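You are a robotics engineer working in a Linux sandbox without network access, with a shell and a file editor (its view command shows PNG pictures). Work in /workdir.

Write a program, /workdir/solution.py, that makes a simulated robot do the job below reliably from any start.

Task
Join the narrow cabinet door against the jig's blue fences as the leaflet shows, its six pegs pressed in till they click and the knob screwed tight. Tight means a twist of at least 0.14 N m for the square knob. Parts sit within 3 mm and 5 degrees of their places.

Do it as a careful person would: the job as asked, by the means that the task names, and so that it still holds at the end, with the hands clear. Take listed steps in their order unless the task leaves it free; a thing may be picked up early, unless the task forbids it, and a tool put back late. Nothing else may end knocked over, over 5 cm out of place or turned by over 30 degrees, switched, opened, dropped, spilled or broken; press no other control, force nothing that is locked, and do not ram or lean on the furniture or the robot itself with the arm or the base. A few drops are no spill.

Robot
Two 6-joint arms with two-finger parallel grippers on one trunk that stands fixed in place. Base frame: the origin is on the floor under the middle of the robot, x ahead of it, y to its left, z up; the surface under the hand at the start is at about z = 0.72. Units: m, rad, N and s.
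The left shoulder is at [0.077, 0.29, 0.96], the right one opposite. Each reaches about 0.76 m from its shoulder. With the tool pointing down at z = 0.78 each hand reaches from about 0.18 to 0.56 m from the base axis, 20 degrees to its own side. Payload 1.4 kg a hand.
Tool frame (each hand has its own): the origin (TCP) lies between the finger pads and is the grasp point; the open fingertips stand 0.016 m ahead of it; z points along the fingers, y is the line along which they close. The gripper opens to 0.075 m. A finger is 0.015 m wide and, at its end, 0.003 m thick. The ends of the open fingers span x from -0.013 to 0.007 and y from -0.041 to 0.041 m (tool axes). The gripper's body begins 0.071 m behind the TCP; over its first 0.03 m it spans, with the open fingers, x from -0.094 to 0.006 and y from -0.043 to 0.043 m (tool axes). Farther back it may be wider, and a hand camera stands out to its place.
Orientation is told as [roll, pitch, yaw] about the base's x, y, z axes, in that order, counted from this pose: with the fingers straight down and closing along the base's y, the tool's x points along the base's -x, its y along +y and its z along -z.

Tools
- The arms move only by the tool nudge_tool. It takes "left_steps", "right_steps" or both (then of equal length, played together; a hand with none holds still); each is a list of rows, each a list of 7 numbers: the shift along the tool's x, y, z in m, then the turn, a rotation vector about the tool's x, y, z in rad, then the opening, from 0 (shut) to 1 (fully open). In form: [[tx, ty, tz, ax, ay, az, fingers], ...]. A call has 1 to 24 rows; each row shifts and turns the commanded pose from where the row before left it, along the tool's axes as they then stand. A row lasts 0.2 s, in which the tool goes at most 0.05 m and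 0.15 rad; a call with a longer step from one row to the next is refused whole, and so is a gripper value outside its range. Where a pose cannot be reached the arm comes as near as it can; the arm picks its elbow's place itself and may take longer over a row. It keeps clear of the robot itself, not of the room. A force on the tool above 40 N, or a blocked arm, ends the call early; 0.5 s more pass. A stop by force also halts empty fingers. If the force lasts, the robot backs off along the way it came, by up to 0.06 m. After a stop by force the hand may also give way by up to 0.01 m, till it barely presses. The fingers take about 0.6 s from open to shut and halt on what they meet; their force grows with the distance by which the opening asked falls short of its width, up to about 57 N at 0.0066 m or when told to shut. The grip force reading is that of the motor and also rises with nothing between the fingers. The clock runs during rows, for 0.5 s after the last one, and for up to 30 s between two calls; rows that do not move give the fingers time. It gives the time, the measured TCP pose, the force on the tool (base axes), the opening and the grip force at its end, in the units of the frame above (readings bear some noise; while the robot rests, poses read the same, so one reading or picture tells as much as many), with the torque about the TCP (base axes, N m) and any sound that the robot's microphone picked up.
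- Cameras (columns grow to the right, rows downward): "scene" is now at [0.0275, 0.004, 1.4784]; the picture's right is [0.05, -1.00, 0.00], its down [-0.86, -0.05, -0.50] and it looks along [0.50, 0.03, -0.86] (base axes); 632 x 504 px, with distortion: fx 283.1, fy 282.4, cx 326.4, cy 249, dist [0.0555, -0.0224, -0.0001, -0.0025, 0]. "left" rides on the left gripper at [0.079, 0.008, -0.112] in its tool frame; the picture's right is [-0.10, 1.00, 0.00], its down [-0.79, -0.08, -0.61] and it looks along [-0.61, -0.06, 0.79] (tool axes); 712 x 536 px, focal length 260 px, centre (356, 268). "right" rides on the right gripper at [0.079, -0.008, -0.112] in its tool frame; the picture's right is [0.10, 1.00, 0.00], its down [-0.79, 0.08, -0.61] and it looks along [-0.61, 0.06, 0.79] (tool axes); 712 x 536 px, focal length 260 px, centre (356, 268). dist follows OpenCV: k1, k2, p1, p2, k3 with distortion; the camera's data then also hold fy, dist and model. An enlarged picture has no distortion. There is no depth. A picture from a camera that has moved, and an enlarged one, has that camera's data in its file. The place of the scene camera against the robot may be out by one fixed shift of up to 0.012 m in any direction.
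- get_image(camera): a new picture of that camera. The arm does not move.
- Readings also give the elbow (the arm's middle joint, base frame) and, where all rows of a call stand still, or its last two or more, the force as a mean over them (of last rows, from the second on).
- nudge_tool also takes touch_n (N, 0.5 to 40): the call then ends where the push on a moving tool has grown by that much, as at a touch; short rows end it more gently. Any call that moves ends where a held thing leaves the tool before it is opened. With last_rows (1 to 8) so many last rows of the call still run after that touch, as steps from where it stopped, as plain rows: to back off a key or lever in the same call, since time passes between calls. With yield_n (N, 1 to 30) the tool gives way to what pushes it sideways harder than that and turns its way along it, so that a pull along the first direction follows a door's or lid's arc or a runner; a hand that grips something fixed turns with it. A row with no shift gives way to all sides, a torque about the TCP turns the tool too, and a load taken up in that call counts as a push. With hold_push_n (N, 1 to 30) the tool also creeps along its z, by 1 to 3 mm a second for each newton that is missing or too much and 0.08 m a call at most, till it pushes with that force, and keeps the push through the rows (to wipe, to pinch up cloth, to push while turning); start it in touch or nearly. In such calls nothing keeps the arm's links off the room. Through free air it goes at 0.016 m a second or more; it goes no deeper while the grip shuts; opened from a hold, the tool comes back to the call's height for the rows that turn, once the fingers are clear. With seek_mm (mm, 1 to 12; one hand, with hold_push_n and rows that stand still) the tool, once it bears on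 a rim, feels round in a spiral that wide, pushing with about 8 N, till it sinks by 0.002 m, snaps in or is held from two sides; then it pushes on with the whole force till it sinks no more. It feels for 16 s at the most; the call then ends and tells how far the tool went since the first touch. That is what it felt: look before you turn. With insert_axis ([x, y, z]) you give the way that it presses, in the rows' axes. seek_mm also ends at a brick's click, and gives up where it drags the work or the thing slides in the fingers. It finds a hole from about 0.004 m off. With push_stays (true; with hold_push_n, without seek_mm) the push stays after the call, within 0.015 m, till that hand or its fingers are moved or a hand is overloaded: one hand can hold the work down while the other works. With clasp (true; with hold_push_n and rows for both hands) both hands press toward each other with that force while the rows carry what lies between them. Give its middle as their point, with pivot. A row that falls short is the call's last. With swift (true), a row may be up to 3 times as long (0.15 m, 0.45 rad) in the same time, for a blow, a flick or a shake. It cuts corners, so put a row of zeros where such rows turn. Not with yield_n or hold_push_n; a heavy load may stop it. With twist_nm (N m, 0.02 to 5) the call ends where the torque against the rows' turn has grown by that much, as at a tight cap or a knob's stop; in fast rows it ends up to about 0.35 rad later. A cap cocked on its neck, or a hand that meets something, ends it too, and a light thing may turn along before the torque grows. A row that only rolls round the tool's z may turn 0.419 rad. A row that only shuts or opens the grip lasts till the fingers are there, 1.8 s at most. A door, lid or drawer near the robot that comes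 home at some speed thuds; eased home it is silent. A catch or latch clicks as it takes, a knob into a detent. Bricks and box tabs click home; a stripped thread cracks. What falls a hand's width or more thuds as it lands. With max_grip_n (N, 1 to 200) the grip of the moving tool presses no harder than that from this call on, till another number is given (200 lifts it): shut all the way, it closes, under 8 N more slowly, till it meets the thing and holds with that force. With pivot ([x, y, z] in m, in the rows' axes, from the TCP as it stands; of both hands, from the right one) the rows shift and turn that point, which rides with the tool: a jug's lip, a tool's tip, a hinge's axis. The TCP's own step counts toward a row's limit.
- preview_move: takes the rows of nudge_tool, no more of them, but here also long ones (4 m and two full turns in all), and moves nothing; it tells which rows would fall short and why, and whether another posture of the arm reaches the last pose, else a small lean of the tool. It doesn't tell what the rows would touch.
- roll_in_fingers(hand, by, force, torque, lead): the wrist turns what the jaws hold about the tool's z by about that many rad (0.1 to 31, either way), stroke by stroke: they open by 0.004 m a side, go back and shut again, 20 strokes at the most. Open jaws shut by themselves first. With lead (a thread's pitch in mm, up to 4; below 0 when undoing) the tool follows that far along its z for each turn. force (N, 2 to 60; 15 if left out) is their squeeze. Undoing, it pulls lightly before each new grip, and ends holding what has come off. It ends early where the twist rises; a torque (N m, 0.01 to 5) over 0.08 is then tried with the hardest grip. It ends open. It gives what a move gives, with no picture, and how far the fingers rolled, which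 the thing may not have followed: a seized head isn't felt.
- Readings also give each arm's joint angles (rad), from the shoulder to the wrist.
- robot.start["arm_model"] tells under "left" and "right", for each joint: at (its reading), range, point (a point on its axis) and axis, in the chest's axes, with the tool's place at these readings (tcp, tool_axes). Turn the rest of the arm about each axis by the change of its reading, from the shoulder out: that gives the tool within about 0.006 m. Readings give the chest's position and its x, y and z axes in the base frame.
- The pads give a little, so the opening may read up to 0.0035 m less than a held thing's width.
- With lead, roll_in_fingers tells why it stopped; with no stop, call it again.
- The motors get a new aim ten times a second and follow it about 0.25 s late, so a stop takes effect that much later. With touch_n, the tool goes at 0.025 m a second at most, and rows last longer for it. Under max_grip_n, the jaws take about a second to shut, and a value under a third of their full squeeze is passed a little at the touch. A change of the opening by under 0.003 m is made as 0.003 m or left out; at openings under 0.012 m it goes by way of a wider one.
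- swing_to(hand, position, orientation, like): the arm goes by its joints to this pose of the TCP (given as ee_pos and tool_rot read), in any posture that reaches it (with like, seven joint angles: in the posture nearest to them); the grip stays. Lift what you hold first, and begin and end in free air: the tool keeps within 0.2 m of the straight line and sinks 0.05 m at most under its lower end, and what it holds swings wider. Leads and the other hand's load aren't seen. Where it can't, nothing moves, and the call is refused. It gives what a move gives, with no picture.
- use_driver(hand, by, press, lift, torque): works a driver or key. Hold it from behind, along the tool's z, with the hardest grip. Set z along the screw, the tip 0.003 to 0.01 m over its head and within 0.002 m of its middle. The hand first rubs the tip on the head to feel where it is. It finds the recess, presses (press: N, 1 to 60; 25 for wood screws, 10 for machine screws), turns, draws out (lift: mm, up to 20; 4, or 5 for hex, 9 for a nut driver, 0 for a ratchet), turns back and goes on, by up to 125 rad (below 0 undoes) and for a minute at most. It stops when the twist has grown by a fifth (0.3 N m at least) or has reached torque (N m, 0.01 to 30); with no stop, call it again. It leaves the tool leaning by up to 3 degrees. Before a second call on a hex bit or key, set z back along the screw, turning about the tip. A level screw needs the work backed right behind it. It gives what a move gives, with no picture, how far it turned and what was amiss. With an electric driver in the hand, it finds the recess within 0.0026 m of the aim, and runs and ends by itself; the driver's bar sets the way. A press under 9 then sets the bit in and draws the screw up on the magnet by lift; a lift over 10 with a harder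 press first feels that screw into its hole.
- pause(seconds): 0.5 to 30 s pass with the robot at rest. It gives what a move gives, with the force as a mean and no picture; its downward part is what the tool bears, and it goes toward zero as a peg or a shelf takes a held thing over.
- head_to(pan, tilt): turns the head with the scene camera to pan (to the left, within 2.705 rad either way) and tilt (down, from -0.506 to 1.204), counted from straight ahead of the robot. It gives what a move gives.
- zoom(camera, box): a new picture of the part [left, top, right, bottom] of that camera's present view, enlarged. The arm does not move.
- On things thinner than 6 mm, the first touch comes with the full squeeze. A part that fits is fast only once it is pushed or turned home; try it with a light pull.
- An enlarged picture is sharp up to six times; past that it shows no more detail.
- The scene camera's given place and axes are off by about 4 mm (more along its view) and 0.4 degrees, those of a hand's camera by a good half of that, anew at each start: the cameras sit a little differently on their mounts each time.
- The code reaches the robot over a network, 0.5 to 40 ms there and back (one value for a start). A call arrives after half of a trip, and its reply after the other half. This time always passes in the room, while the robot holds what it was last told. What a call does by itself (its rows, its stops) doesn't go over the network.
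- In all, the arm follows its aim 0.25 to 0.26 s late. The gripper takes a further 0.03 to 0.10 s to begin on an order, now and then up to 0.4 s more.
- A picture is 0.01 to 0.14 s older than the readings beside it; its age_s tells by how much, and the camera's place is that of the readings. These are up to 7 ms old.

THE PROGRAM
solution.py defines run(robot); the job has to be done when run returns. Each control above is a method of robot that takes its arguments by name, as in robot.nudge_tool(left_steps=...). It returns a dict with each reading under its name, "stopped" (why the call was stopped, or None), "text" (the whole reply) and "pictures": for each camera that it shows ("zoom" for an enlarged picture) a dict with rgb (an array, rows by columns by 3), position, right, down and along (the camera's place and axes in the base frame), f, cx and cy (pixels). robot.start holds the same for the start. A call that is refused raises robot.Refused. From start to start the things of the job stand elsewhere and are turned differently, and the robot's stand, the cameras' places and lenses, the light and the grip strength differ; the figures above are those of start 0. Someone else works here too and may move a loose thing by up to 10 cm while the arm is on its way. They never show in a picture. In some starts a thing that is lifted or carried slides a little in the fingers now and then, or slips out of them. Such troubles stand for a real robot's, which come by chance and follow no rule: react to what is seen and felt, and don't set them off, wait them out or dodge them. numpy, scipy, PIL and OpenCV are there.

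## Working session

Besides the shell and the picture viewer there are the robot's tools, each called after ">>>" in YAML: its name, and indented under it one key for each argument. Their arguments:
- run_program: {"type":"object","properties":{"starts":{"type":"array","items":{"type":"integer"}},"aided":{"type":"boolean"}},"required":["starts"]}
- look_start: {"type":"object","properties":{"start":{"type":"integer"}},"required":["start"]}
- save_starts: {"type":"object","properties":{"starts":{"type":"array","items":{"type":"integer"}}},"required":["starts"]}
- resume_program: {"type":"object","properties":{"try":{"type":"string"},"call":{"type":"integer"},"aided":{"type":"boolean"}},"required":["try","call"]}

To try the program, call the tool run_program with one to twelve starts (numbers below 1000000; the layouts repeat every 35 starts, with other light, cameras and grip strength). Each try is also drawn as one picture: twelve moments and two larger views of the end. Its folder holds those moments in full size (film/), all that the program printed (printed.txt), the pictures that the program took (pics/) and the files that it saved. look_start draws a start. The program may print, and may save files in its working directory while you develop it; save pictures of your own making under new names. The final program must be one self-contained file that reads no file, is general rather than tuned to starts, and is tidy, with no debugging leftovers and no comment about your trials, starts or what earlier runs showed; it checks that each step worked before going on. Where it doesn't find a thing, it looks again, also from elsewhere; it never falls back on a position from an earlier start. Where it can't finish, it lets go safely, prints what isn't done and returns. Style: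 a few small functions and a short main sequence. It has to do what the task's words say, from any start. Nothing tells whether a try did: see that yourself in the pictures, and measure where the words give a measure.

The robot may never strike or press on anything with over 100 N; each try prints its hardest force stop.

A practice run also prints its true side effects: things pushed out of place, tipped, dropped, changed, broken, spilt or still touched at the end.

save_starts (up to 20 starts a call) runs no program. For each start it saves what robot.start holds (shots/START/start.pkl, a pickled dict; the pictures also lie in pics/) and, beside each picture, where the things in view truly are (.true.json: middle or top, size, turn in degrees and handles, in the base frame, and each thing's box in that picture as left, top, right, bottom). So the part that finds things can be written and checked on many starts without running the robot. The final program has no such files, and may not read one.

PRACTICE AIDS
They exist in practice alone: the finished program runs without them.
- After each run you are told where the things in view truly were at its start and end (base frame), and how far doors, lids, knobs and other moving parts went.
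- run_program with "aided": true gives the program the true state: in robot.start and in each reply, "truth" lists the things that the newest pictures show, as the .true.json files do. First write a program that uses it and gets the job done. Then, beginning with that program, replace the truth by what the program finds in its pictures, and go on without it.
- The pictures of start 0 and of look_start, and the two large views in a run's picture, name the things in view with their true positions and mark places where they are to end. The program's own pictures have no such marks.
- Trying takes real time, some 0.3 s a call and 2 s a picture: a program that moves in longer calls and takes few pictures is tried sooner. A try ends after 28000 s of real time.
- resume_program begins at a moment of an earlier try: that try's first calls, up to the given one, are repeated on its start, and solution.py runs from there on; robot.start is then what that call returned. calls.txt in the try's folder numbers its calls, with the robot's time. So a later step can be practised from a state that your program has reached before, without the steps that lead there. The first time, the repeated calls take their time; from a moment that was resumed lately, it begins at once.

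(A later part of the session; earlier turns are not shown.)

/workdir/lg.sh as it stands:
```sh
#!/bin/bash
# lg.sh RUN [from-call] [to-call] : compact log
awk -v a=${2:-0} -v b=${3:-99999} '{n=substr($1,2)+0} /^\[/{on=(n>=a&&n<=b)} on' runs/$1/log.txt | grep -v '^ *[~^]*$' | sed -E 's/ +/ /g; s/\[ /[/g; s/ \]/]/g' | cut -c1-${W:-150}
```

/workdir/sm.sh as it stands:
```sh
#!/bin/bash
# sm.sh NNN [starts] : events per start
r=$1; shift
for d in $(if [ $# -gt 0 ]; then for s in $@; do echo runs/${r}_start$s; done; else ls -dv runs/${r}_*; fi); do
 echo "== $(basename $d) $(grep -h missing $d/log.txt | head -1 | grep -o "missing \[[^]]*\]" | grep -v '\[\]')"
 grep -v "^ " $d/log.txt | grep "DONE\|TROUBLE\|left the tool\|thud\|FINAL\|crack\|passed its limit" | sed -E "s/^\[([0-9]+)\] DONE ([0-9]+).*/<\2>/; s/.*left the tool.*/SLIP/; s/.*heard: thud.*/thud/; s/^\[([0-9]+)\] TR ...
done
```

>>> run_program:
  starts: [117,118,119,120,121,122,123,124,125,126,127,128]

```text
start 117: the program ran to its end; ended at 2279 s after 1706 calls; force stops 0; side effects: none; picture: runs/047_start117/film.png
truly, at the start (base frame, m): door stile middle [0.307, 0.062, 0.729], turned -90.0 degrees; door stile middle [0.233, 0.135, 0.729], turned 86.0 degrees; door rail middle [0.424, 0.336, 0.729], turned 61.0 degrees; door rail middle [0.311, 0.363, 0.729], turned 138.0 degrees; knob rail middle [0.57, 0.405, 0.735], turned -74.0 degrees; raised panel middle [0.332, -0.376, 0.729], turned 157.0 degrees; raised panel middle [0.29, -0.198, 0.729], turned 79.0 degrees; walnut peg middle [0.463, -0.139, 0.727], turned 6.0 degrees; walnut peg middle [0.45, -0.23, 0.737], turned -90.0 degrees; walnut peg middle [0.552, -0.349, 0.727], turned -3.0 degrees; walnut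 peg middle [0.619, -0.138, 0.727], turned 143.0 degrees; walnut peg middle [0.605, -0.182, 0.727], turned -40.0 degrees; walnut peg middle [0.601, -0.275, 0.727], turned 109.0 degrees; square knob middle [0.567, 0.327, 0.732], turned -163.0 degrees; peg holder middle [0.475, -0.23, 0.729], turned -90.0 degrees; leaflet middle [0.721, 0.111, 0.853], turned -92.0 degrees
truly, at the end (base frame, m): door stile middle [0.504, 0.06, 0.741], turned -90.0 degrees; door stile middle [0.416, 0.059, 0.741], turned 90.0 degrees; door rail middle [0.46, 0.205, 0.741], turned 90.0 degrees; door rail middle [0.46, 0.06, 0.741], turned 90.0 degrees; knob rail middle [0.46, -0.085, 0.747], turned -90.0 degrees; raised panel middle [0.46, -0.013, 0.741], turned -90.0 degrees; raised panel middle [0.46, 0.132, 0.741], turned 90.0 degrees; walnut peg middle [0.495, 0.06, 0.75], turned -147.0 degrees; walnut peg middle [0.495, -0.085, 0.75], turned -90.0 degrees; walnut peg middle [0.425, -0.086, 0.75], turned 135.0 degrees; walnut peg middle [0.425, 0.204, 0.751], turned 137.0 degrees; walnut peg middle [0.425, 0.059, 0.75], turned -120.0 degrees; walnut peg middle [0.495, 0.205, 0.75], turned 93.0 degrees; square knob middle [0.46, -0.085, 0.764], turned 136.0 degrees; small teal t-shirt middle [0.437, -0.661, 0.746], its own corners (two of the hem, then the upper outer ends) [[0.455, -0.669, 0.721], [0.421, -0.61, 0.721], [0.399, -0.574, 0.725], [0.503, -0.734, 0.721]], the middle of its top edge [0.437, -0.546, 0.721], 24% lying open
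truly, parts that move: right hall chest top drawer slides from 0 (shut) to 250 (open) mm: 0 at the start, 0 to 0 on the way, 0 at the end
done

start 118: the program ran to its end; ended at 1873 s after 1588 calls; force stops 0; side effects: none; picture: runs/047_start118/film.png
truly, at the start (base frame, m): door stile middle [0.407, -0.018, 0.729], turned -90.0 degrees; door stile middle [0.323, -0.008, 0.729], turned 89.0 degrees; door rail middle [0.363, 0.335, 0.729], turned 85.0 degrees; door rail middle [0.366, 0.222, 0.729], turned 39.0 degrees; knob rail middle [0.484, 0.272, 0.735], turned -22.0 degrees; raised panel middle [0.343, -0.305, 0.729], turned -96.0 degrees; raised panel middle [0.429, -0.368, 0.729], turned -97.0 degrees; walnut peg middle [0.657, -0.228, 0.727], turned 76.0 degrees; walnut peg middle [0.394, -0.222, 0.727], turned 86.0 degrees; walnut peg middle [0.551, -0.355, 0.727], turned 154.0 degrees; walnut peg middle [0.704, -0.283, 0.737], turned -116.0 degrees; walnut peg middle [0.684, -0.324, 0.737], turned -116.0 degrees; walnut peg middle [0.647, -0.428, 0.727], turned -112.0 degrees; square knob middle [0.599, 0.296, 0.732], turned -176.0 degrees; peg holder middle [0.661, -0.313, 0.729], turned -116.0 degrees
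truly, at the end (base frame, m): door stile middle [0.604, 0.01, 0.741], turned -90.0 degrees; door stile middle [0.516, 0.01, 0.741], turned 90.0 degrees; door rail middle [0.56, 0.01, 0.741], turned 90.0 degrees; door rail middle [0.56, 0.155, 0.741], turned 90.0 degrees; knob rail middle [0.56, -0.135, 0.747], turned -90.0 degrees; raised panel middle [0.56, -0.063, 0.741], turned -90.0 degrees; raised panel middle [0.56, 0.082, 0.741], turned 90.0 degrees; walnut peg middle [0.525, 0.01, 0.751], turned 16.0 degrees; walnut peg middle [0.394, -0.222, 0.727], turned 86.0 degrees; walnut peg middle [0.551, -0.355, 0.727], turned 154.0 degrees; walnut peg middle [0.525, -0.135, 0.75], turned -61.0 degrees; walnut peg middle [0.595, -0.135, 0.75], turned -92.0 degrees; walnut peg middle [0.595, 0.01, 0.751], turned 94.0 degrees; square knob middle [0.599, 0.296, 0.732], turned -176.0 degrees; peg holder middle [0.662, -0.316, 0.729], turned -116.0 degrees
FAILED Trouble(Trouble('the peg is not where it was'))

start 119: the program ran to its end; ended at 2677 s after 2121 calls; force stops 0; side effects: none; picture: runs/047_start119/film.png
truly, at the start (base frame, m): door stile middle [0.31, 0.161, 0.729], turned -89.0 degrees; door stile middle [0.247, 0.14, 0.729], turned 90.0 degrees; door rail middle [0.32, 0.477, 0.729], turned 166.0 degrees; door rail middle [0.288, 0.386, 0.729], turned 99.0 degrees; knob rail middle [0.419, 0.436, 0.735], turned -61.0 degrees; raised panel middle [0.352, -0.287, 0.729], turned -166.0 degrees; raised panel middle [0.325, -0.103, 0.729], turned -69.0 degrees; walnut peg middle [0.446, -0.043, 0.727], turned 166.0 degrees; walnut peg middle [0.396, -0.17, 0.727], turned 130.0 degrees; walnut peg middle [0.489,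 -0.26, 0.727], turned -24.0 degrees; walnut peg middle [0.57, -0.091, 0.727], turned 38.0 degrees; walnut peg middle [0.532, -0.1, 0.727], turned -97.0 degrees; walnut peg middle [0.585, -0.234, 0.727], turned 120.0 degrees; square knob middle [0.571, 0.44, 0.732], turned -37.0 degrees; peg holder middle [0.475, -0.13, 0.729], turned -90.0 degrees; leaflet middle [0.715, 0.035, 0.853], turned -85.0 degrees
truly, at the end (base frame, m): door stile middle [0.504, 0.16, 0.741], turned -90.0 degrees; door stile middle [0.416, 0.159, 0.741], turned 90.0 degrees; door rail middle [0.46, 0.16, 0.741], turned 91.0 degrees; door rail middle [0.46, 0.305, 0.741], turned 91.0 degrees; knob rail middle [0.46, 0.015, 0.747], turned -89.0 degrees; raised panel middle [0.46, 0.087, 0.741], turned -90.0 degrees; raised panel middle [0.46, 0.232, 0.741], turned -90.0 degrees; walnut peg middle [0.495, 0.305, 0.751], turned 108.0 degrees; walnut peg middle [0.495, 0.16, 0.751], turned -162.0 degrees; walnut peg middle [0.495, 0.015, 0.751], turned -76.0 degrees; walnut peg middle [0.425, 0.014, 0.75], turned -65.0 degrees; walnut peg middle [0.425, 0.304, 0.751], turned 90.0 degrees; walnut peg middle [0.425, 0.159, 0.751], turned 150.0 degrees; square knob middle [0.46, 0.015, 0.764], turned -119.0 degrees; small teal t-shirt middle [0.437, -0.561, 0.746], its own corners (two of the hem, then the upper outer ends) [[0.455, -0.569, 0.721], [0.421, -0.51, 0.721], [0.399, -0.474, 0.725], [0.503, -0.634, 0.721]], the middle of its top edge [0.437, -0.446, 0.721], 24% lying open
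done

start 120: the program ran to its end; ended at 2282 s after 1988 calls; force stops 0; side effects: none; picture: runs/047_start120/film.png
truly, at the start (base frame, m): door stile middle [0.415, 0.192, 0.729], turned -92.0 degrees; door stile middle [0.33, 0.163, 0.729], turned 89.0 degrees; door rail middle [0.624, 0.382, 0.729], turned 116.0 degrees; door rail middle [0.397, 0.451, 0.729], turned 60.0 degrees; knob rail middle [0.764, 0.398, 0.735], turned -67.0 degrees; raised panel middle [0.347, -0.232, 0.729], turned -81.0 degrees; raised panel middle [0.429, -0.176, 0.729], turned -87.0 degrees; walnut peg middle [0.404, -0.096, 0.727], turned -3.0 degrees; walnut peg middle [0.497, -0.14, 0.727], turned -106.0 degrees; walnut peg middle [0.493, -0.212, 0.727], turned 17.0 degrees; walnut peg middle [0.616, -0.086, 0.727], turned 170.0 degrees; walnut peg middle [0.6, -0.18, 0.737], turned -90.0 degrees; walnut peg middle [0.668, -0.164, 0.727], turned -159.0 degrees; square knob middle [0.494, 0.372, 0.732], turned 133.0 degrees; small teal t-shirt middle [0.537, -0.611, 0.746], its own corners (two of the hem, then the upper outer ends) [[0.555, -0.619, 0.721], [0.521, -0.56, 0.721], [0.499, -0.524, 0.725], [0.603, -0.684, 0.721]], the middle of its top edge [0.537, -0.496, 0.721], 24% lying open
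truly, at the end (base frame, m): door stile middle [0.604, 0.11, 0.741], turned -90.0 degrees; door stile middle [0.514, 0.11, 0.741], turned 90.0 degrees; door rail middle [0.559, 0.11, 0.741], turned 90.0 degrees; door rail middle [0.559, 0.255, 0.741], turned 90.0 degrees; knob rail middle [0.559, -0.035, 0.747], turned -90.0 degrees; raised panel middle [0.558, 0.183, 0.741], turned -90.0 degrees; raised panel middle [0.56, 0.037, 0.741], turned -90.0 degrees; walnut peg middle [0.595, 0.11, 0.75], turned -118.0 degrees; walnut peg middle [0.549, 0.083, 0.752], turned 75.0 degrees; walnut peg middle [0.523, -0.035, 0.751], turned 137.0 degrees; walnut peg middle [0.616, -0.086, 0.727], turned 170.0 degrees; walnut peg middle [0.594, -0.035, 0.75], turned -76.0 degrees; walnut peg middle [0.668, -0.164, 0.727], turned -159.0 degrees; peg holder middle [0.576, -0.181, 0.729], turned -90.0 degrees; leaflet middle [0.819, 0.112, 0.853], turned -81.0 degrees
FAILED Trouble(Trouble('the peg has slipped out of the fingers'))

start 121: the program ran to its end; ended at 941 s after 828 calls; force stops 0; side effects: none; picture: runs/047_start121/film.png
truly, at the start (base frame, m): door stile middle [0.361, 0.06, 0.729], turned -90.0 degrees; door stile middle [0.282, 0.071, 0.729], turned 87.0 degrees; door rail middle [0.372, 0.413, 0.729], turned -85.0 degrees; door rail middle [0.373, 0.325, 0.729], turned 135.0 degrees; knob rail middle [0.567, 0.365, 0.735], turned 65.0 degrees; raised panel middle [0.34, -0.357, 0.729], turned -1.0 degrees; raised panel middle [0.554, -0.385, 0.729], turned -164.0 degrees; walnut peg middle [0.396, -0.112, 0.731], turned -167.0 degrees; walnut peg middle [0.513, -0.242, 0.737], turned -86.0 degrees; walnut peg middle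 [0.389, -0.221, 0.727], turned -175.0 degrees; walnut peg middle [0.482, -0.148, 0.727], turned 39.0 degrees; walnut peg middle [0.563, -0.239, 0.737], turned -86.0 degrees; walnut peg middle [0.566, -0.285, 0.737], turned -86.0 degrees; square knob middle [0.476, 0.332, 0.732], turned -76.0 degrees; peg holder middle [0.538, -0.241, 0.729], turned -86.0 degrees; leaflet middle [0.749, -0.028, 0.853], turned -99.0 degrees
truly, at the end (base frame, m): door stile middle [0.498, 0.021, 0.741], turned -98.0 degrees; door stile middle [0.411, 0.034, 0.742], turned 82.0 degrees; door rail middle [0.455, 0.027, 0.741], turned -98.0 degrees; door rail middle [0.476, 0.171, 0.741], turned 82.0 degrees; knob rail middle [0.434, -0.116, 0.747], turned 82.0 degrees; raised panel middle [0.445, -0.044, 0.741], turned 82.0 degrees; raised panel middle [0.466, 0.099, 0.741], turned -98.0 degrees; walnut peg middle [0.365, -0.112, 0.731], turned -173.0 degrees; walnut peg middle [0.468, -0.122, 0.75], turned -81.0 degrees; walnut peg middle [0.389, -0.221, 0.727], turned -175.0 degrees; walnut peg middle [0.482, -0.148, 0.727], turned 39.0 degrees; walnut peg middle [0.489, 0.022, 0.75], turned -75.0 degrees; walnut peg middle [0.399, -0.111, 0.75], turned -53.0 degrees; square knob middle [0.476, 0.332, 0.732], turned -76.0 degrees; small teal t-shirt middle [0.487, -0.661, 0.746], its own corners (two of the hem, then the upper outer ends) [[0.505, -0.669, 0.721], [0.471, -0.61, 0.721], [0.449, -0.574, 0.725], [0.553, -0.734, 0.721]], the middle of its top edge [0.487, -0.546, 0.721], 24% lying open
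truly, parts that move: right hall chest top drawer slides from 0 (shut) to 250 (open) mm: 0 at the start, 0 to 0 on the way, 0 at the end
FAILED Trouble(Trouble('the stile is not where it should be'))

start 122: the program ran to its end; ended at 1319 s after 1114 calls; force stops 0; side effects: none; picture: runs/047_start122/film.png
truly, at the start (base frame, m): door stile middle [0.26, 0.063, 0.729], turned -89.0 degrees; door stile middle [0.196, 0.071, 0.729], turned 90.0 degrees; door rail middle [0.303, 0.323, 0.729], turned 95.0 degrees; door rail middle [0.212, 0.324, 0.729], turned 176.0 degrees; knob rail middle [0.425, 0.31, 0.735], turned 110.0 degrees; raised panel middle [0.346, -0.4, 0.729], turned 141.0 degrees; raised panel middle [0.285, -0.259, 0.729], turned 92.0 degrees; walnut peg middle [0.355, -0.174, 0.727], turned -136.0 degrees; walnut peg middle [0.347, -0.218, 0.727], turned -145.0 degrees; walnut peg middle [0.272, -0.162, 0.727], turned 96.0 degrees; walnut peg middle [0.45, -0.184, 0.737], turned -90.0 degrees; walnut peg middle [0.511, -0.184, 0.727], turned -114.0 degrees; walnut peg middle [0.618, -0.309, 0.727], turned -20.0 degrees; square knob middle [0.568, 0.31, 0.732], turned 128.0 degrees; peg holder middle [0.425, -0.23, 0.729], turned -90.0 degrees; leaflet middle [0.653, -0.042, 0.853], turned -86.0 degrees
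truly, at the end (base frame, m): door stile middle [0.446, 0.042, 0.741], turned -88.0 degrees; door stile middle [0.359, 0.039, 0.741], turned 92.0 degrees; door rail middle [0.398, 0.185, 0.741], turned 92.0 degrees; door rail middle [0.402, 0.04, 0.741], turned -88.0 degrees; knob rail middle [0.407, -0.105, 0.747], turned 92.0 degrees; raised panel middle [0.4, 0.113, 0.741], turned -88.0 degrees; raised panel middle [0.404, -0.032, 0.741], turned 92.0 degrees; walnut peg middle [0.372, -0.106, 0.751], turned -73.0 degrees; walnut peg middle [0.437, 0.042, 0.75], turned 179.0 degrees; walnut peg middle [0.367, 0.039, 0.754], turned -122.0 degrees; walnut peg middle [0.442, -0.103, 0.75], turned -72.0 degrees; walnut peg middle [0.511, -0.184, 0.727], turned -114.0 degrees; walnut peg middle [0.618, -0.309, 0.727], turned -20.0 degrees; square knob middle [0.568, 0.31, 0.732], turned 128.0 degrees; small teal t-shirt middle [0.387, -0.661, 0.746], its own corners (two of the hem, then the upper outer ends) [[0.405, -0.669, 0.721], [0.371, -0.61, 0.721], [0.349, -0.574, 0.725], [0.453, -0.734, 0.721]], the middle of its top edge [0.387, -0.546, 0.721], 24% lying open
FAILED Trouble(Trouble('the stile is not where it should be'))

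start 123: the program ran to its end; ended at 2842 s after 2263 calls; force stops 0; side effects: none; picture: runs/047_start123/film.png
truly, at the start (base frame, m): door stile middle [0.417, 0.142, 0.729], turned -90.0 degrees; door stile middle [0.353, 0.107, 0.729], turned 89.0 degrees; door rail middle [0.529, 0.469, 0.729], turned -89.0 degrees; door rail middle [0.368, 0.387, 0.729], turned -115.0 degrees; knob rail middle [0.527, 0.373, 0.735], turned 114.0 degrees; raised panel middle [0.544, -0.364, 0.729], turned 12.0 degrees; raised panel middle [0.383, -0.176, 0.729], turned -100.0 degrees; walnut peg middle [0.498, -0.11, 0.727], turned 102.0 degrees; walnut peg middle [0.471, -0.192, 0.727], turned -141.0 degrees; walnut peg middle [0.384, -0.272, 0.727], turned 173.0 degrees; walnut peg middle [0.742, -0.101, 0.727], turned 73.0 degrees; walnut peg middle [0.703, -0.142, 0.727], turned 20.0 degrees; walnut peg middle [0.647, -0.247, 0.727], turned 6.0 degrees; square knob middle [0.629, 0.439, 0.732], turned 93.0 degrees; peg holder middle [0.575, -0.18, 0.729], turned -90.0 degrees
truly, at the end (base frame, m): door stile middle [0.604, 0.11, 0.741], turned -90.0 degrees; door stile middle [0.516, 0.109, 0.741], turned 90.0 degrees; door rail middle [0.56, 0.11, 0.741], turned 91.0 degrees; door rail middle [0.56, 0.255, 0.741], turned -90.0 degrees; knob rail middle [0.56, -0.035, 0.747], turned 90.0 degrees; raised panel middle [0.56, 0.037, 0.741], turned 90.0 degrees; raised panel middle [0.559, 0.182, 0.741], turned -90.0 degrees; walnut peg middle [0.525, -0.036, 0.751], turned -140.0 degrees; walnut peg middle [0.595, 0.11, 0.75], turned -163.0 degrees; walnut peg middle [0.595, -0.035, 0.75], turned -131.0 degrees; walnut peg middle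 [0.525, 0.254, 0.75], turned -49.0 degrees; walnut peg middle [0.525, 0.109, 0.75], turned -149.0 degrees; walnut peg middle [0.595, 0.255, 0.75], turned 167.0 degrees; square knob middle [0.56, -0.035, 0.764], turned 61.0 degrees
truly, parts that move: right hall chest top drawer slides from 0 (shut) to 250 (open) mm: 0 at the start, 0 to 0 on the way, 0 at the end
done

start 124: the program ran to its end; ended at 2868 s after 2195 calls; force stops 0; side effects: none; picture: runs/047_start124/film.png
truly, at the start (base frame, m): door stile middle [0.371, 0.023, 0.729], turned -91.0 degrees; door stile middle [0.276, -0.016, 0.729], turned 87.0 degrees; door rail middle [0.332, 0.255, 0.729], turned -92.0 degrees; door rail middle [0.323, 0.355, 0.729], turned -6.0 degrees; knob rail middle [0.518, 0.379, 0.735], turned 131.0 degrees; raised panel middle [0.347, -0.307, 0.729], turned 60.0 degrees; raised panel middle [0.533, -0.416, 0.729], turned -4.0 degrees; walnut peg middle [0.458, -0.152, 0.727], turned 171.0 degrees; walnut peg middle [0.36, -0.214, 0.727], turned 64.0 degrees; walnut peg middle [0.516, -0.263, 0.737], turned -89.0 degrees; walnut peg middle [0.624, -0.039, 0.727], turned 92.0 degrees; walnut peg middle [0.565, -0.217, 0.737], turned -89.0 degrees; walnut peg middle [0.651, -0.233, 0.727], turned 134.0 degrees; square knob middle [0.541, 0.267, 0.733], turned 171.0 degrees; peg holder middle [0.54, -0.217, 0.729], turned -89.0 degrees; small teal t-shirt middle [0.487, -0.661, 0.746], its own corners (two of the hem, then the upper outer ends) [[0.505, -0.669, 0.721], [0.471, -0.61, 0.721], [0.449, -0.574, 0.725], [0.553, -0.734, 0.721]], the middle of its top edge [0.487, -0.546, 0.721], 24% lying open
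truly, at the end (base frame, m): door stile middle [0.554, 0.06, 0.741], turned -90.0 degrees; door stile middle [0.466, 0.06, 0.741], turned 90.0 degrees; door rail middle [0.51, 0.205, 0.741], turned -90.0 degrees; door rail middle [0.51, 0.06, 0.741], turned -90.0 degrees; knob rail middle [0.51, -0.085, 0.747], turned 90.0 degrees; raised panel middle [0.51, -0.013, 0.741], turned 90.0 degrees; raised panel middle [0.51, 0.132, 0.741], turned 90.0 degrees; walnut peg middle [0.475, 0.06, 0.751], turned 162.0 degrees; walnut peg middle [0.545, 0.06, 0.75], turned 179.0 degrees; walnut peg middle [0.545, -0.085, 0.75], turned -54.0 degrees; walnut peg middle [0.475, 0.205, 0.751], turned 147.0 degrees; walnut peg middle [0.475, -0.085, 0.751], turned -75.0 degrees; walnut peg middle [0.545, 0.205, 0.75], turned 4.0 degrees; square knob middle [0.51, -0.085, 0.764], turned 45.0 degrees; small teal t-shirt middle [0.487, -0.661, 0.746], its own corners (two of the hem, then the upper outer ends) [[0.505, -0.669, 0.721], [0.471, -0.61, 0.721], [0.449, -0.574, 0.725], [0.553, -0.734, 0.721]], the middle of its top edge [0.487, -0.546, 0.721], 24% lying open
truly, parts that move: right hall chest top drawer slides from 0 (shut) to 250 (open) mm: 0 at the start, 0 to 0 on the way, 0 at the end
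done

start 125: the program ran to its end; ended at 2541 s after 1944 calls; force stops 0; side effects: none; picture: runs/047_start125/film.png
truly, at the start (base frame, m): door stile middle [0.412, 0.113, 0.729], turned -91.0 degrees; door stile middle [0.339, 0.1, 0.729], turned 94.0 degrees; door rail middle [0.525, 0.454, 0.729], turned -93.0 degrees; door rail middle [0.659, 0.377, 0.729], turned 144.0 degrees; knob rail middle [0.407, 0.398, 0.735], turned -125.0 degrees; raised panel middle [0.566, -0.322, 0.729], turned 42.0 degrees; raised panel middle [0.428, -0.269, 0.729], turned -43.0 degrees; walnut peg middle [0.452, -0.114, 0.727], turned -171.0 degrees; walnut peg middle [0.513, -0.181, 0.727], turned 109.0 degrees; walnut peg middle [0.55, -0.226, 0.737], turned -90.0 degrees; walnut peg middle [0.655, -0.116, 0.727], turned -154.0 degrees; walnut peg middle [0.6, -0.18, 0.737], turned -90.0 degrees; walnut peg middle [0.692, -0.203, 0.727], turned 99.0 degrees; square knob middle [0.646, 0.479, 0.732], turned -8.0 degrees; small teal t-shirt middle [0.537, -0.611, 0.746], its own corners (two of the hem, then the upper outer ends) [[0.555, -0.619, 0.721], [0.521, -0.56, 0.721], [0.499, -0.524, 0.725], [0.603, -0.684, 0.721]], the middle of its top edge [0.537, -0.496, 0.721], 24% lying open
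truly, at the end (base frame, m): door stile middle [0.604, 0.11, 0.741], turned -90.0 degrees; door stile middle [0.516, 0.109, 0.741], turned 90.0 degrees; door rail middle [0.56, 0.11, 0.741], turned 90.0 degrees; door rail middle [0.56, 0.255, 0.741], turned 90.0 degrees; knob rail middle [0.56, -0.035, 0.747], turned -90.0 degrees; raised panel middle [0.56, 0.037, 0.741], turned 90.0 degrees; raised panel middle [0.56, 0.182, 0.741], turned -90.0 degrees; walnut peg middle [0.595, 0.11, 0.75], turned -134.0 degrees; walnut peg middle [0.525, 0.109, 0.75], turned 150.0 degrees; walnut peg middle [0.595, -0.035, 0.75], turned -75.0 degrees; walnut peg middle [0.595, 0.255, 0.75], turned 163.0 degrees; walnut peg middle [0.525, -0.036, 0.75], turned -74.0 degrees; walnut peg middle [0.525, 0.254, 0.75], turned -135.0 degrees; square knob middle [0.56, -0.035, 0.764], turned -119.0 degrees
truly, parts that move: right hall chest top drawer slides from 0 (shut) to 250 (open) mm: 0 at the start, 0 to 0 on the way, 0 at the end
done

start 126: the program ran to its end; ended at 2731 s after 2080 calls; force stops 0; side effects: none; picture: runs/047_start126/film.png
truly, at the start (base frame, m): door stile middle [0.363, 0.152, 0.729], turned -90.0 degrees; door stile middle [0.298, 0.086, 0.729], turned 92.0 degrees; door rail middle [0.321, 0.464, 0.729], turned 66.0 degrees; door rail middle [0.284, 0.362, 0.729], turned 162.0 degrees; knob rail middle [0.473, 0.416, 0.735], turned 163.0 degrees; raised panel middle [0.301, -0.196, 0.729], turned -2.0 degrees; raised panel middle [0.406, -0.329, 0.729], turned -126.0 degrees; walnut peg middle [0.358, -0.085, 0.727], turned 97.0 degrees; walnut peg middle [0.425, -0.133, 0.727], turned 110.0 degrees;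 walnut peg middle [0.599, -0.313, 0.727], turned 113.0 degrees; walnut peg middle [0.58, -0.153, 0.727], turned 94.0 degrees; walnut peg middle [0.55, -0.18, 0.737], turned -90.0 degrees; walnut peg middle [0.498, -0.293, 0.727], turned 160.0 degrees; square knob middle [0.579, 0.354, 0.732], turned 65.0 degrees; peg holder middle [0.525, -0.18, 0.729], turned -90.0 degrees; small teal t-shirt middle [0.487, -0.611, 0.746], its own corners (two of the hem, then the upper outer ends) [[0.505, -0.619, 0.721], [0.471, -0.56, 0.721], [0.449, -0.524, 0.725], [0.553, -0.684, 0.721]], the middle of its top edge [0.487, -0.496, 0.721], 24% lying open
truly, at the end (base frame, m): door stile middle [0.554, 0.109, 0.741], turned -90.0 degrees; door stile middle [0.466, 0.11, 0.741], turned 90.0 degrees; door rail middle [0.51, 0.255, 0.741], turned 90.0 degrees; door rail middle [0.51, 0.11, 0.741], turned 90.0 degrees; knob rail middle [0.51, -0.035, 0.747], turned 90.0 degrees; raised panel middle [0.51, 0.037, 0.741], turned -90.0 degrees; raised panel middle [0.51, 0.182, 0.741], turned -90.0 degrees; walnut peg middle [0.475, -0.035, 0.751], turned -60.0 degrees; walnut peg middle [0.475, 0.11, 0.751], turned -121.0 degrees; walnut peg middle [0.545, 0.254, 0.75], turned 105.0 degrees; walnut peg middle [0.475, 0.255, 0.751], turned 136.0 degrees; walnut peg middle [0.545, -0.036, 0.751], turned -74.0 degrees; walnut peg middle [0.545, 0.109, 0.75], turned 164.0 degrees; square knob middle [0.51, -0.035, 0.764], turned 61.0 degrees; small teal t-shirt middle [0.487, -0.611, 0.746], its own corners (two of the hem, then the upper outer ends) [[0.505, -0.619, 0.721], [0.471, -0.56, 0.721], [0.449, -0.524, 0.725], [0.553, -0.684, 0.721]], the middle of its top edge [0.487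, -0.496, 0.721], 24% lying open
done

start 127: the program ran to its end; ended at 2893 s after 2251 calls; force stops 0; side effects: none; picture: runs/047_start127/film.png
truly, at the start (base frame, m): door stile middle [0.413, -0.025, 0.729], turned -92.0 degrees; door stile middle [0.326, -0.058, 0.729], turned 88.0 degrees; door rail middle [0.38, 0.322, 0.729], turned 40.0 degrees; door rail middle [0.376, 0.236, 0.729], turned 89.0 degrees; knob rail middle [0.535, 0.316, 0.735], turned 94.0 degrees; raised panel middle [0.336, -0.365, 0.729], turned -78.0 degrees; raised panel middle [0.45, -0.326, 0.729], turned -63.0 degrees; walnut peg middle [0.494, -0.216, 0.727], turned 107.0 degrees; walnut peg middle [0.55, -0.28, 0.737], turned -90.0 degrees; walnut peg middle [0.513, -0.432, 0.727], turned -137.0 degrees; walnut peg middle [0.655, -0.234, 0.727], turned 17.0 degrees; walnut peg middle [0.726, -0.347, 0.727], turned 61.0 degrees; walnut peg middle [0.582, -0.417, 0.727], turned -26.0 degrees; square knob middle [0.629, 0.314, 0.732], turned -95.0 degrees; peg holder middle [0.575, -0.28, 0.729], turned -90.0 degrees
truly, at the end (base frame, m): door stile middle [0.516, 0.01, 0.741], turned 90.0 degrees; door stile middle [0.604, 0.01, 0.741], turned -90.0 degrees; door rail middle [0.56, 0.01, 0.741], turned 90.0 degrees; door rail middle [0.56, 0.155, 0.741], turned 90.0 degrees; knob rail middle [0.56, -0.135, 0.747], turned 90.0 degrees; raised panel middle [0.56, -0.063, 0.741], turned 90.0 degrees; raised panel middle [0.56, 0.082, 0.741], turned 90.0 degrees; walnut peg middle [0.595, -0.135, 0.751], turned 149.0 degrees; walnut peg middle [0.595, 0.01, 0.75], turned -44.0 degrees; walnut peg middle [0.525, -0.135, 0.75], turned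 150.0 degrees; walnut peg middle [0.595, 0.155, 0.75], turned 149.0 degrees; walnut peg middle [0.524, 0.155, 0.75], turned 54.0 degrees; walnut peg middle [0.525, 0.01, 0.75], turned 149.0 degrees; square knob middle [0.56, -0.135, 0.764], turned -135.0 degrees
truly, parts that move: right hall chest top drawer slides from 0 (shut) to 250 (open) mm: 0 at the start, 0 to 0 on the way, 0 at the end
done

start 128: the program ran to its end; ended at 2263 s after 1940 calls; force stops 0; side effects: none; picture: runs/047_start128/film.png
truly, at the start (base frame, m): door stile middle [0.369, 0.058, 0.729], turned -89.0 degrees; door stile middle [0.294, 0.019, 0.729], turned 93.0 degrees; door rail middle [0.299, 0.4, 0.729], turned -127.0 degrees; door rail middle [0.298, 0.284, 0.729], turned 179.0 degrees; knob rail middle [0.613, 0.386, 0.735], turned -170.0 degrees; raised panel middle [0.325, -0.335, 0.729], turned 129.0 degrees; raised panel middle [0.399, -0.19, 0.729], turned 104.0 degrees; walnut peg middle [0.504, -0.145, 0.727], turned 127.0 degrees; walnut peg middle [0.412, -0.28, 0.727], turned -82.0 degrees; walnut peg middle [0.466, -0.34, 0.727], turned 121.0 degrees; walnut peg middle [0.686, -0.171, 0.727], turned -18.0 degrees; walnut peg middle [0.634, -0.205, 0.727], turned 135.0 degrees; walnut peg middle [0.701, -0.247, 0.727], turned 24.0 degrees; square knob middle [0.513, 0.314, 0.732], turned 154.0 degrees; peg holder middle [0.525, -0.23, 0.729], turned -90.0 degrees
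truly, at the end (base frame, m): door stile middle [0.554, 0.06, 0.741], turned -90.0 degrees; door stile middle [0.466, 0.06, 0.741], turned 90.0 degrees; door rail middle [0.51, 0.06, 0.741], turned -90.0 degrees; door rail middle [0.51, 0.205, 0.741], turned -90.0 degrees; knob rail middle [0.51, -0.085, 0.747], turned 90.0 degrees; raised panel middle [0.51, -0.013, 0.741], turned -90.0 degrees; raised panel middle [0.51, 0.132, 0.741], turned 90.0 degrees; walnut peg middle [0.475, 0.06, 0.75], turned -151.0 degrees; walnut peg middle [0.545, -0.085, 0.751], turned 164.0 degrees; walnut peg middle [0.475, -0.085, 0.751], turned 149.0 degrees; walnut peg middle [0.545, 0.205, 0.751], turned 105.0 degrees; walnut peg middle [0.545, 0.06, 0.75], turned 157.0 degrees; square knob middle [0.513, 0.314, 0.732], turned 154.0 degrees; small teal t-shirt middle [0.487, -0.661, 0.746], its own corners (two of the hem, then the upper outer ends) [[0.505, -0.669, 0.721], [0.471, -0.61, 0.721], [0.449, -0.574, 0.725], [0.553, -0.734, 0.721]], the middle of its top edge [0.487, -0.546, 0.721], 24% lying open
truly, parts that move: right hall chest top drawer slides from 0 (shut) to 250 (open) mm: 0 at the start, 0 to 0 on the way, 0 at the end
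FAILED Trouble(Trouble("the peg can't be taken"))
```

```bash
cd /workdir && W=1100 ./sm.sh 047
```

```text
== 047_start117 
<1> 173:find_again<come_beside 'the panel is not where it was' <13> [1706] FINAL [[-0.7, 0.1, 0.0], [-1.5, -0.9, -0.1], [-0.8, -1.0, 0.0], [-1.2, -0.6, -0.0], [-0.7, -0.6, 0.1], [-1.0, -0.5, -0.1], [-0.3, -0.9, 0.0]] 

== 047_start118 
<7> 725:peg_height<set_peg 'the peg is not in its hole' 798:peg_height<set_peg 'the peg is not in its hole' <8> 896:find_peg_again<find_again 'the peg is not where it was' 908:find_peg_again<find_again 'the peg is not where it was' 920:find_peg_again<find_again 'the peg is not where it was' <10> 1378:find_peg_again<find_again 'the peg is not where it was' 1390:find_peg_again<find_again 'the peg is not where it was' 1402:find_peg_again<find_again 'the peg is not where it was' 1440:find_peg_again<find_again 'the peg is not where it was' 1452:find_peg_again<find_again 'the peg is not where it was' 1464:find_peg_again<find_again 'the peg is not where it was' 1502:find_peg_again<find_again 'the peg is not where it was' 1514:find_peg_again<find_again 'the peg is not where it was' 1526:find_peg_again<find_again 'the peg is not where it was' 1564:find_peg_again<find_again 'the peg is not where it was' 1576:find_peg_again<find_again 'the peg is not where it was' 1588:find_peg_again<find_again 'the peg is not where it was' 

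== 047_start119 
<13> [2121] FINAL [[-0.9, 0.2, 0.0], [-1.7, -1.4, -0.1], [-1.0, -1.2, -0.2], [-1.6, -1.0, -0.0], [-1.2, -0.5, 0.2], [-1.4, -0.6, -0.2], [-0.7, -1.2, -0.0]] 

== 047_start120 
<8> 1037:peg_height<set_peg 'the peg is not in its hole' 1059:inspect<square_up 'the stile is not where it should be' 1066:inspect<square_up 'the stile is not where it should be' 1073:inspect<square_up 'the stile is not where it should be' <9> 1382:fit_in<set_peg 'the peg does not go into its place' 1628:fit_in<set_peg 'the peg does not go into its place' SLIP 1664:lose<check_hold 'the peg has slipped out of the fingers' 1703:lose<check_hold 'the peg has slipped out of the fingers' 1730:lose<check_hold 'the peg has slipped out of the fingers' 1761:lose<check_hold 'the peg has slipped out of the fingers' 1803:lose<check_hold 'the peg has slipped out of the fingers' 1840:lose<check_hold 'the peg has slipped out of the fingers' 1873:lose<check_hold 'the peg has slipped out of the fingers' 1917:lose<check_hold 'the peg has slipped out of the fingers' 1960:lose<check_hold 'the peg has slipped out of the fingers' 1988:lose<check_hold 'the peg has slipped out of the fingers' 

== 047_start121 
<8> 749:peg_height<set_peg 'the peg is not in its hole' 758:inspect<square_up 'the stile is not where it should be' 765:inspect<square_up 'the stile is not where it should be' 772:inspect<square_up 'the stile is not where it should be' 779:inspect<square_up 'the stile is not where it should be' 786:inspect<square_up 'the stile is not where it should be' 793:inspect<square_up 'the stile is not where it should be' 800:inspect<square_up 'the stile is not where it should be' 807:inspect<square_up 'the stile is not where it should be' 814:inspect<square_up 'the stile is not where it should be' 821:inspect<square_up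 'the stile is not where it should be' 828:inspect<square_up 'the stile is not where it should be' 

== 047_start122 missing ['stile']
<0> SLIP 111:lose<send 'the rail has slipped out of the fingers' <9> 1017:peg_height<set_peg 'the peg is not in its hole' 1044:inspect<square_up 'the stile is not where it should be' 1051:inspect<square_up 'the stile is not where it should be' 1058:inspect<square_up 'the stile is not where it should be' 1065:inspect<square_up 'the stile is not where it should be' 1072:inspect<square_up 'the stile is not where it should be' 1079:inspect<square_up 'the stile is not where it should be' 1086:inspect<square_up 'the stile is not where it should be' 1093:inspect<square_up 'the stile is not where it should be' 1100:inspect<square_up 'the stile is not where it should be' 1107:inspect<square_up 'the stile is not where it should be' 1114:inspect<square_up 'the stile is not where it should be' 

== 047_start123 
<11> 1435:find_peg_again<find_again 'the peg is not where it was' 1462:find_peg_again<find_again 'the peg is not where it was' 1487:find_peg_again<find_again 'the peg is not where it was' 1614:find_peg_again<find_again 'the peg is not where it was' <13> [2263] FINAL [[-0.8, -0.1, 0.1], [-2.1, -1.0, -0.3], [-1.2, -1.1, -0.0], [-1.9, -0.8, -0.1], [-0.0, -0.5, -0.0], [-1.0, -0.5, 0.2], [-0.7, -0.9, 0.1]] 

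== 047_start124 
<5> 441:find_again<come_beside 'the stile is not where it was' <10> 1179:peg_height<set_peg 'the peg is not in its hole' <12> 1704:knob_height<stroke 'the knob is not on its stud' 1770:knob_height<stroke 'the knob is not on its stud' 1814:move<stroke 'the way is out of reach' 1862:bring_over<fit_in 'the knob rail is not where it was' 1976:knob_height<stroke 'the knob is not on its stud' <13> [2195] FINAL [[-0.9, -0.2, -0.0], [-2.0, -0.9, -0.1], [-0.8, -1.3, -0.0], [-1.8, -0.7, 0.1], [-1.2, -1.0, -0.3], [-1.5, -0.4, -0.2], [-0.6, -0.5, -0.1]] 

== 047_start125 
<9> 936:fit_in<set_peg 'the peg does not go into its place' <13> [1944] FINAL [[-0.9, 0.1, 0.0], [-1.4, -1.0, -0.2], [-1.2, -1.2, 0.1], [-1.5, -0.6, -0.2], [-1.1, -0.7, -0.0], [-0.9, -0.4, 0.0], [-0.4, -1.1, -0.0]] 

== 047_start126 
<7> SLIP 516:lose<send 'the peg has slipped out of the fingers' <10> 1304:set_peg<go_on 'the peg does not go home' <12> 1994:knob_height<stroke 'the knob is not on its stud' <13> [2080] FINAL [[-0.9, -1.1, 0.0], [-1.7, -1.0, -0.3], [-0.8, -1.2, -0.2], [-1.7, -0.7, -0.2], [-0.6, -0.6, -0.1], [-1.2, -0.5, -0.3], [-0.4, -0.1, 0.0]] 

== 047_start127 
37:close_on<pick "the fingers don't get round the stile" 50:lower<close_on 'the hand met something on its way down' 60:find_again<pick 'the stile is not where it was' <7> 752:peg_height<set_peg 'the peg is not in its hole' <11> 1464:lose<check_hold 'the peg has slipped out of the fingers' <12> SLIP 1682:lose<send 'the knob has slipped out of the fingers' <13> [2251] FINAL [[-0.9, 0.3, 0.0], [-0.1, -0.7, -0.0], [-0.8, -1.0, 0.1], [-1.7, -0.5, 0.0], [-1.0, -0.2, 0.2], [-1.1, -0.3, -0.0], [-0.7, -0.2, 0.2]] 

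== 047_start128 
<3> 286:find_again<pick 'the panel is not where it was' <10> 1373:lose<check_hold 'the peg has slipped out of the fingers' <11> 1805:fetch<fit_in 'the peg could not be brought into reach' 1838:draw_out<fetch "the peg can't be taken" 1847:draw_out<fetch "the peg can't be taken" 1862:draw_out<fetch "the peg can't be taken" 1871:draw_out<fetch "the peg can't be taken" 1878:draw_out<fetch "the peg can't be taken" 1893:draw_out<fetch "the peg can't be taken" 1902:draw_out<fetch "the peg can't be taken" 1909:draw_out<fetch "the peg can't be taken" 1924:draw_out<fetch "the peg can't be taken" 1933:draw_out<fetch "the peg can't be taken" 1940:draw_out<fetch "the peg can't be taken" 
```

```bash
cd /workdir && W=170 ./lg.sh 047_start121 660 770 | cut -c1-170 | head -120
```

```text
[660] o105 look right 0.88 arm [-0.3 0.2 0.1 0.1 0.1 0.] stile 0.93 [-0.2 0.4 -0.1]
[660] press [0.2 0.2 -11.2] flex [0. 0. 0.] [-1.3 -0.8 0.5] 
[661] press [0.4 0.5 -9.6] flex [0. 0. 0.] [-0.9 -0.6 1.] 
[662] press [0.6 0.6 -7.4] flex [0. 0. 0.] [-2.7 -1.7 0.2] 
[663] press [0.5 0.5 -7.4] flex [0. 0. 0.] [-2. -1.6 0.3] 
[664] press [0.8 0.7 -5.7] flex [0. 0. 0.] [-1.9 -0.8 0.3] 
[665] press [0.3 0.3 -5.] flex [0. 0. 0.] [-2.5 -1.1 0.2] 
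[666] press [-0.3 -0.2 -4.8] flex [0. 0. 0.] [-0.2 0.6 0.5] 
[667] press [-0.3 -0.2 -4.8] flex [0.1 0.1 0.1] [0.3 0.3 1.2] 
[668] press [-0.7 -0.6 -3.7] flex [0.2 0.2 0.3] [-2.9 -1.9 1.6] 
[669] press [-1.5 -1.2 -3.7] flex [0.6 0.5 0.7] [-2.9 -2. 2.6] 
[670] press [-2.1 -1.8 -3.4] flex [0.5 0.3 0.5] [-3.3 -2.8 2.2] 
[671] press [-2.4 -2.3 -3.6] flex [1. 0.8 1.1] [0.3 -0.2 3.6] 
[672] press [-2.8 -2.3 -2.8] flex [0.9 0.7 1.] [1.5 0.7 3.4] 
[673] press [-2.9 -2.5 -2.5] flex [1.1 0.8 1.2] [0.4 1.4 3.8] 
[674] press [-3.4 -2.9 -2.9] flex [1.8 1.3 2.] [2.6 1. 5.6] 
[675] press [-1.9 -1.8 -0.7] flex [1. 0.8 1.1] [1. 1.1 3.6] 
[676] press [-1.9 -1.8 -0.4] flex [1.2 0.9 1.3] [0.7 0.4 4.1] 
[677] press [-1.8 -1.7 -0.] flex [1.1 0.8 1.2] [1.6 1.7 3.8] 
[678] press [-0.4 -0.7 1.2] flex [1.5 1.2 1.7] [3.2 2.4 5.] 
[679] press [3.5 2.5 2.8] flex [0.8 0.6 0.8] [0.2 1.3 3.] 
[680] press [2.4 1.8 1.8] flex [1.8 1.4 2.] [1.9 1.5 5.8] 
[681] press [2.2 1.6 2.] flex [2.2 1.7 2.4] [2.2 2. 6.9] 
[682] press [3.7 2.8 2.7] flex [2. 1.5 2.1] [3.3 2.7 6.2] 
[683] press [5.1 3.7 3.] flex [1.5 1.2 1.6] [4. 3.5 5.] 
[684] press [6.9 5.1 3.1] flex [1.4 1.1 1.5] [3. 2.5 4.7] 
[685] press [8.9 7. 3.5] flex [1.3 1. 1.3] [3.1 2.1 4.4] 
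[686] press [9.9 7.6 4.2] flex [1.2 0.9 1.3] [1.9 2. 4.3] 
[687] press [11. 8.4 3.7] flex [1.2 0.9 1.3] [3.8 3.4 4.3] 
[688] press [11.6 8.8 3.7] flex [1.2 0.9 1.2] [4.2 2.1 4.2] 
[689] press [11.9 9.1 3.3] flex [1.4 1. 1.4] [5.4 4.1 4.7] 
[690] press [15.1 11.7 3.9] flex [0.9 0.7 0.9] [4. 2.8 3.4] 
[691] press [16.9 13. 3.4] flex [1.1 0.9 1.2] [3.8 2.6 4.2] 
[692] press [18.4 13.9 3.6] flex [1.2 0.9 1.2] [2.2 1.9 4.4] 
[693] press [21. 14.7 3.1] flex [1.3 1. 1.3] [2.6 1.5 4.7] 
[694] press [22.9 16. 3.8] flex [0.8 0.6 0.8] [3.9 2.2 3.4] 
[695] press [24.4 17.4 3.5] flex [1.3 1. 1.2] [3.7 3.1 4.7] 
[696] press [24.7 17.6 3.4] flex [1.1 0.8 1.1] [2.6 1.8 4.2] 
[697] press [24.7 17.5 2.7] flex [1.5 1.1 1.4] [3.7 2.8 5.3] 
[698] press [26.6 18.9 3.1] flex [1.3 1. 1.3] [4.2 3.3 4.9] 
[699] press [28.9 20.5 3.5] flex [0.8 0.6 0.8] [3.6 2.2 3.5] 
[700] press [29.3 20.8 3.2] flex [1.2 0.9 1.2] [4.7 3.6 4.7] 
[701] press [32.5 23.6 3.7] flex [0.8 0.6 0.7] [2.8 2. 3.4] 
[702] press [32.4 23.4 3.3] flex [1.1 0.8 1.1] [4.1 2.6 4.4] 
[703] press [35.3 25.2 3.5] flex [1. 0.8 1.] [2. 1.3 4.2] 
[704] press [35.3 24.9 3.2] flex [1.1 0.8 1.1] [5.8 2.5 4.5] 
[705] press [38.5 27. 3.] flex [1.2 0.9 1.1] [2.1 2. 4.8] 
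[706] press [39.9 28.1 3.] flex [1. 0.8 0.9] [4.4 3.3 4.2] 
[707] press [41.7 29.3 3.3] flex [0.5 0.4 0.5] [4.2 2.1 2.7] 
[708] press [41.3 29.1 2.9] flex [1. 0.7 0.9] [4. 2.3 4.2] 
[709] press [42.2 29.7 2.9] flex [0.9 0.7 0.8] [3.3 2.8 4.] 
[710] press [45.5 31.6 3.2] flex [0.7 0.5 0.6] [2.6 0.6 3.2] 
[711] press [45.4 31.3 2.8] flex [1. 0.8 1.] [5.2 2.9 4.5] 
[712] press [47.7 32.8 2.9] flex [0.9 0.7 0.8] [3.2 1.9 4.1] 
[713] press [47.7 33. 2.8] flex [1. 0.8 0.9] [4.2 3. 4.4] 
[714] press [51.6 35.9 3.3] flex [0.8 0.6 0.7] [0.9 1.3 3.8] 
[715] press [52.1 36. 3.1] flex [0.6 0.4 0.5] [3.1 0.8 3.1] 
[716] press [51.7 35.7 2.6] flex [1. 0.8 0.9] [2.8 0.5 4.7] 
[717] press [55.8 37.5 2.8] flex [0.7 0.5 0.6] [1.2 -0.8 3.5] 
[718] press [55.8 37.7 2.8] flex [0.9 0.7 0.9] [0.8 0.4 4.5] 
[719] press [55.8 37.6 2.5] flex [1.1 0.8 1.] [2.6 2.1 5.] 
[720] press [56.3 38. 2.3] flex [0.7 0.6 0.7] [2.1 1.4 3.7] 
[721] press [55.9 37.6 2.2] flex [1.3 1. 1.2] [3.3 0.7 5.9] 
[722] press [61.7 40.8 3.] flex [0.4 0.3 0.4] [0.8 0.1 2.6] 
[723] press [61.8 40.7 2.1] flex [0.4 0.3 0.4] [0.4 -0.7 2.6] 
[724] press [61.4 40.3 1.8] flex [0.9 0.7 0.8] [0.4 -0.8 4.4] 
[725] press [60.9 39.9 1.3] flex [1.3 1. 1.2] [3.1 0.9 6.1] 
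[726] press [61.3 40.1 1.7] flex [1. 0.8 0.9] [-0.3 -1.2 4.9] 
[727] press [60.5 39.5 1.3] flex [2.2 1.6 1.9] [3.3 0.6 9.5] 
[727] depth peg 25 0 [60.49 39.53 7.26] [3.3 0.6 9.5]
[728] press [61.4 39.9 -22.5] flex [1.1 0.8 1.] [2.4 0.5 5.2] 
[729] press [61.7 39.5 -22.5] flex [1.4 1. 1.2] [0.5 -1.8 6.5] 
[730] press [61.3 39.2 -22.6] flex [1.8 1.4 1.7] [0.3 -1.6 8.4] 
[731] press [61.1 39. -22.8] flex [2.4 1.8 2.2] [1.2 -1.5 10.7] 
[732] press [60.5 38.6 -21.8] flex [2.8 2.1 2.6] [0.7 -1.5 12.6] 
[733] press [60.3 38.5 -21.2] flex [3.2 2.4 2.9] [0.3 -0.7 14.3] 
[734] > heard: snap
[734] clicked True [1.2 -0.8 12.6]
[743] o106 look left 0.38 arm [-0. -0.3 -0.2 -0.1 0.1 -0.1] peg 0.15 [0.4 0.3 0.]
[745] o107 look left 0.40 arm [0.2 -0.3 -0.2 -0.1 0.1 -0.1] peg 0.13 [0.5 0.8 0.]
[747] o108 look left 0.40 arm [0.2 -0.1 -0.2 -0.1 0.1 -0.1] peg 0.17 [-0.6 -0.3 0.]
[749] o109 look left 0.40 arm [0.1 -0.3 -0.4 -0.1 0.1 -0.1] peg 0.17 [0.4 0.2 0.]
[749] TROUBLE peg_height < set_peg < go_on < attempt Trouble('the peg is not in its hole')
[757] o110 found, missing [] [('knob', 0.65, 0)]
[758] o111 inspect stile 0.20 0.37 [0.1 -0. -0.]
[758] TROUBLE inspect < square_up < set_peg < go_on < attempt Trouble('the stile is not where it should be')
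[764] o112 found, missing [] [('knob', 0.65, 0)]
[765] o113 inspect stile 0.24 0.35 [0.1 -0. -0.1]
[765] TROUBLE inspect < square_up < set_peg < go_on < attempt Trouble('the stile is not where it should be')
```

```bash
cd /workdir && W=170 ./lg.sh 047_start122 930 1050 | cut -c1-170 | grep -v "press \[" | head -80
```

```text
[931] o132 look right 0.81 arm [0.3 -0.4 -1. -0.3 0.2 -0.1]
[931] o133 peg 0.88 [0.1 0.1 0. 0. 0. 0.5]
[940] o134 look right 0.89 arm [0.3 -0.2 0.3 -0.1 -0. -0.1] peg 0.91 [0.5 -0.3 1.1]
[950] grasp right peg [0.27 -0.17 0.73] tilt -33 miss [0.7 0.8 0.2 1.1 2.3 -1.5] [1.1 -3.3 6.6]
[954] o135 hold peg 0.96 w12.6 [0.6 0.2 0.4 -0.2 1.9 0.4]
[958] o136 look right 0.83 arm [1.5 0.2 -0.7 0.1 0. -0.] stile 0.87 [-0.7 -0.3 0.4]
[959] o137 hold peg 0.97 w12.6 [0. -0.1 0. -0.1 0.6 0.2]
[970] o138 look right 0.85 arm [-0.1 0.4 -0.5 -0. -0.2 0.1] stile 0.89 [-0.4 0.5 -0.1]
[1000] depth peg 48 0 [22.18 27.26 9.33] [2.9 4.5 7.2]
[1003] clicked False [0.1 0.2 14.4]
[1011] o139 look left 0.38 arm [0.4 -0.1 -0. -0.1 0.1 -0.1] peg 0.23 [-0.1 -0.1 0.]
[1013] o140 look left 0.36 arm [0.5 -0.2 -0. -0.1 0. -0.] peg 0.28 [0.2 0.2 0.]
[1015] o141 look left 0.38 arm [0.6 -0.1 -0.1 -0.1 0. -0.1] peg 0.27 [0.6 0.3 0.]
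[1017] o142 look left 0.42 arm [0.6 -0.2 -0. -0.1 0. -0.] peg 0.36 [0. 0.2 0.]
[1017] TROUBLE peg_height < set_peg < go_on < attempt Trouble('the peg is not in its hole')
[1025] o143 found, missing [] [('knob', 0.65, 0)]
[1026] o144 inspect stile 0.83 0.89 [-0. 0. 0.]
[1026] offset door 30.847 [-16.72 -24.01] 3.809
[1028] o145 look left 0.82 arm [-0. 0.2 -0.3 0.1 -0. 0.1] stile 0.92 [-0.2 -0.4 0.1]
[1038] beside left 10 [-5.1 0.17 -1.15]
[1040] shift [19.5 -2.5 -1.7] err [-11.9 3.4 3.] dq [-30. 32. -55.] q3 1.71 [-5.8 1.4 6.1]
[1040] pushed [-5.9 3.4 3. 0.6 4.5 1.6] [-5.8 1.4 6.1]
[1044] o146 inspect stile 0.41 0.84 [-0.1 0. 0.1]
[1044] TROUBLE inspect < square_up < set_peg < go_on < attempt Trouble('the stile is not where it should be')
[1050] o147 found, missing [] [('knob', 0.65, 0)]
```

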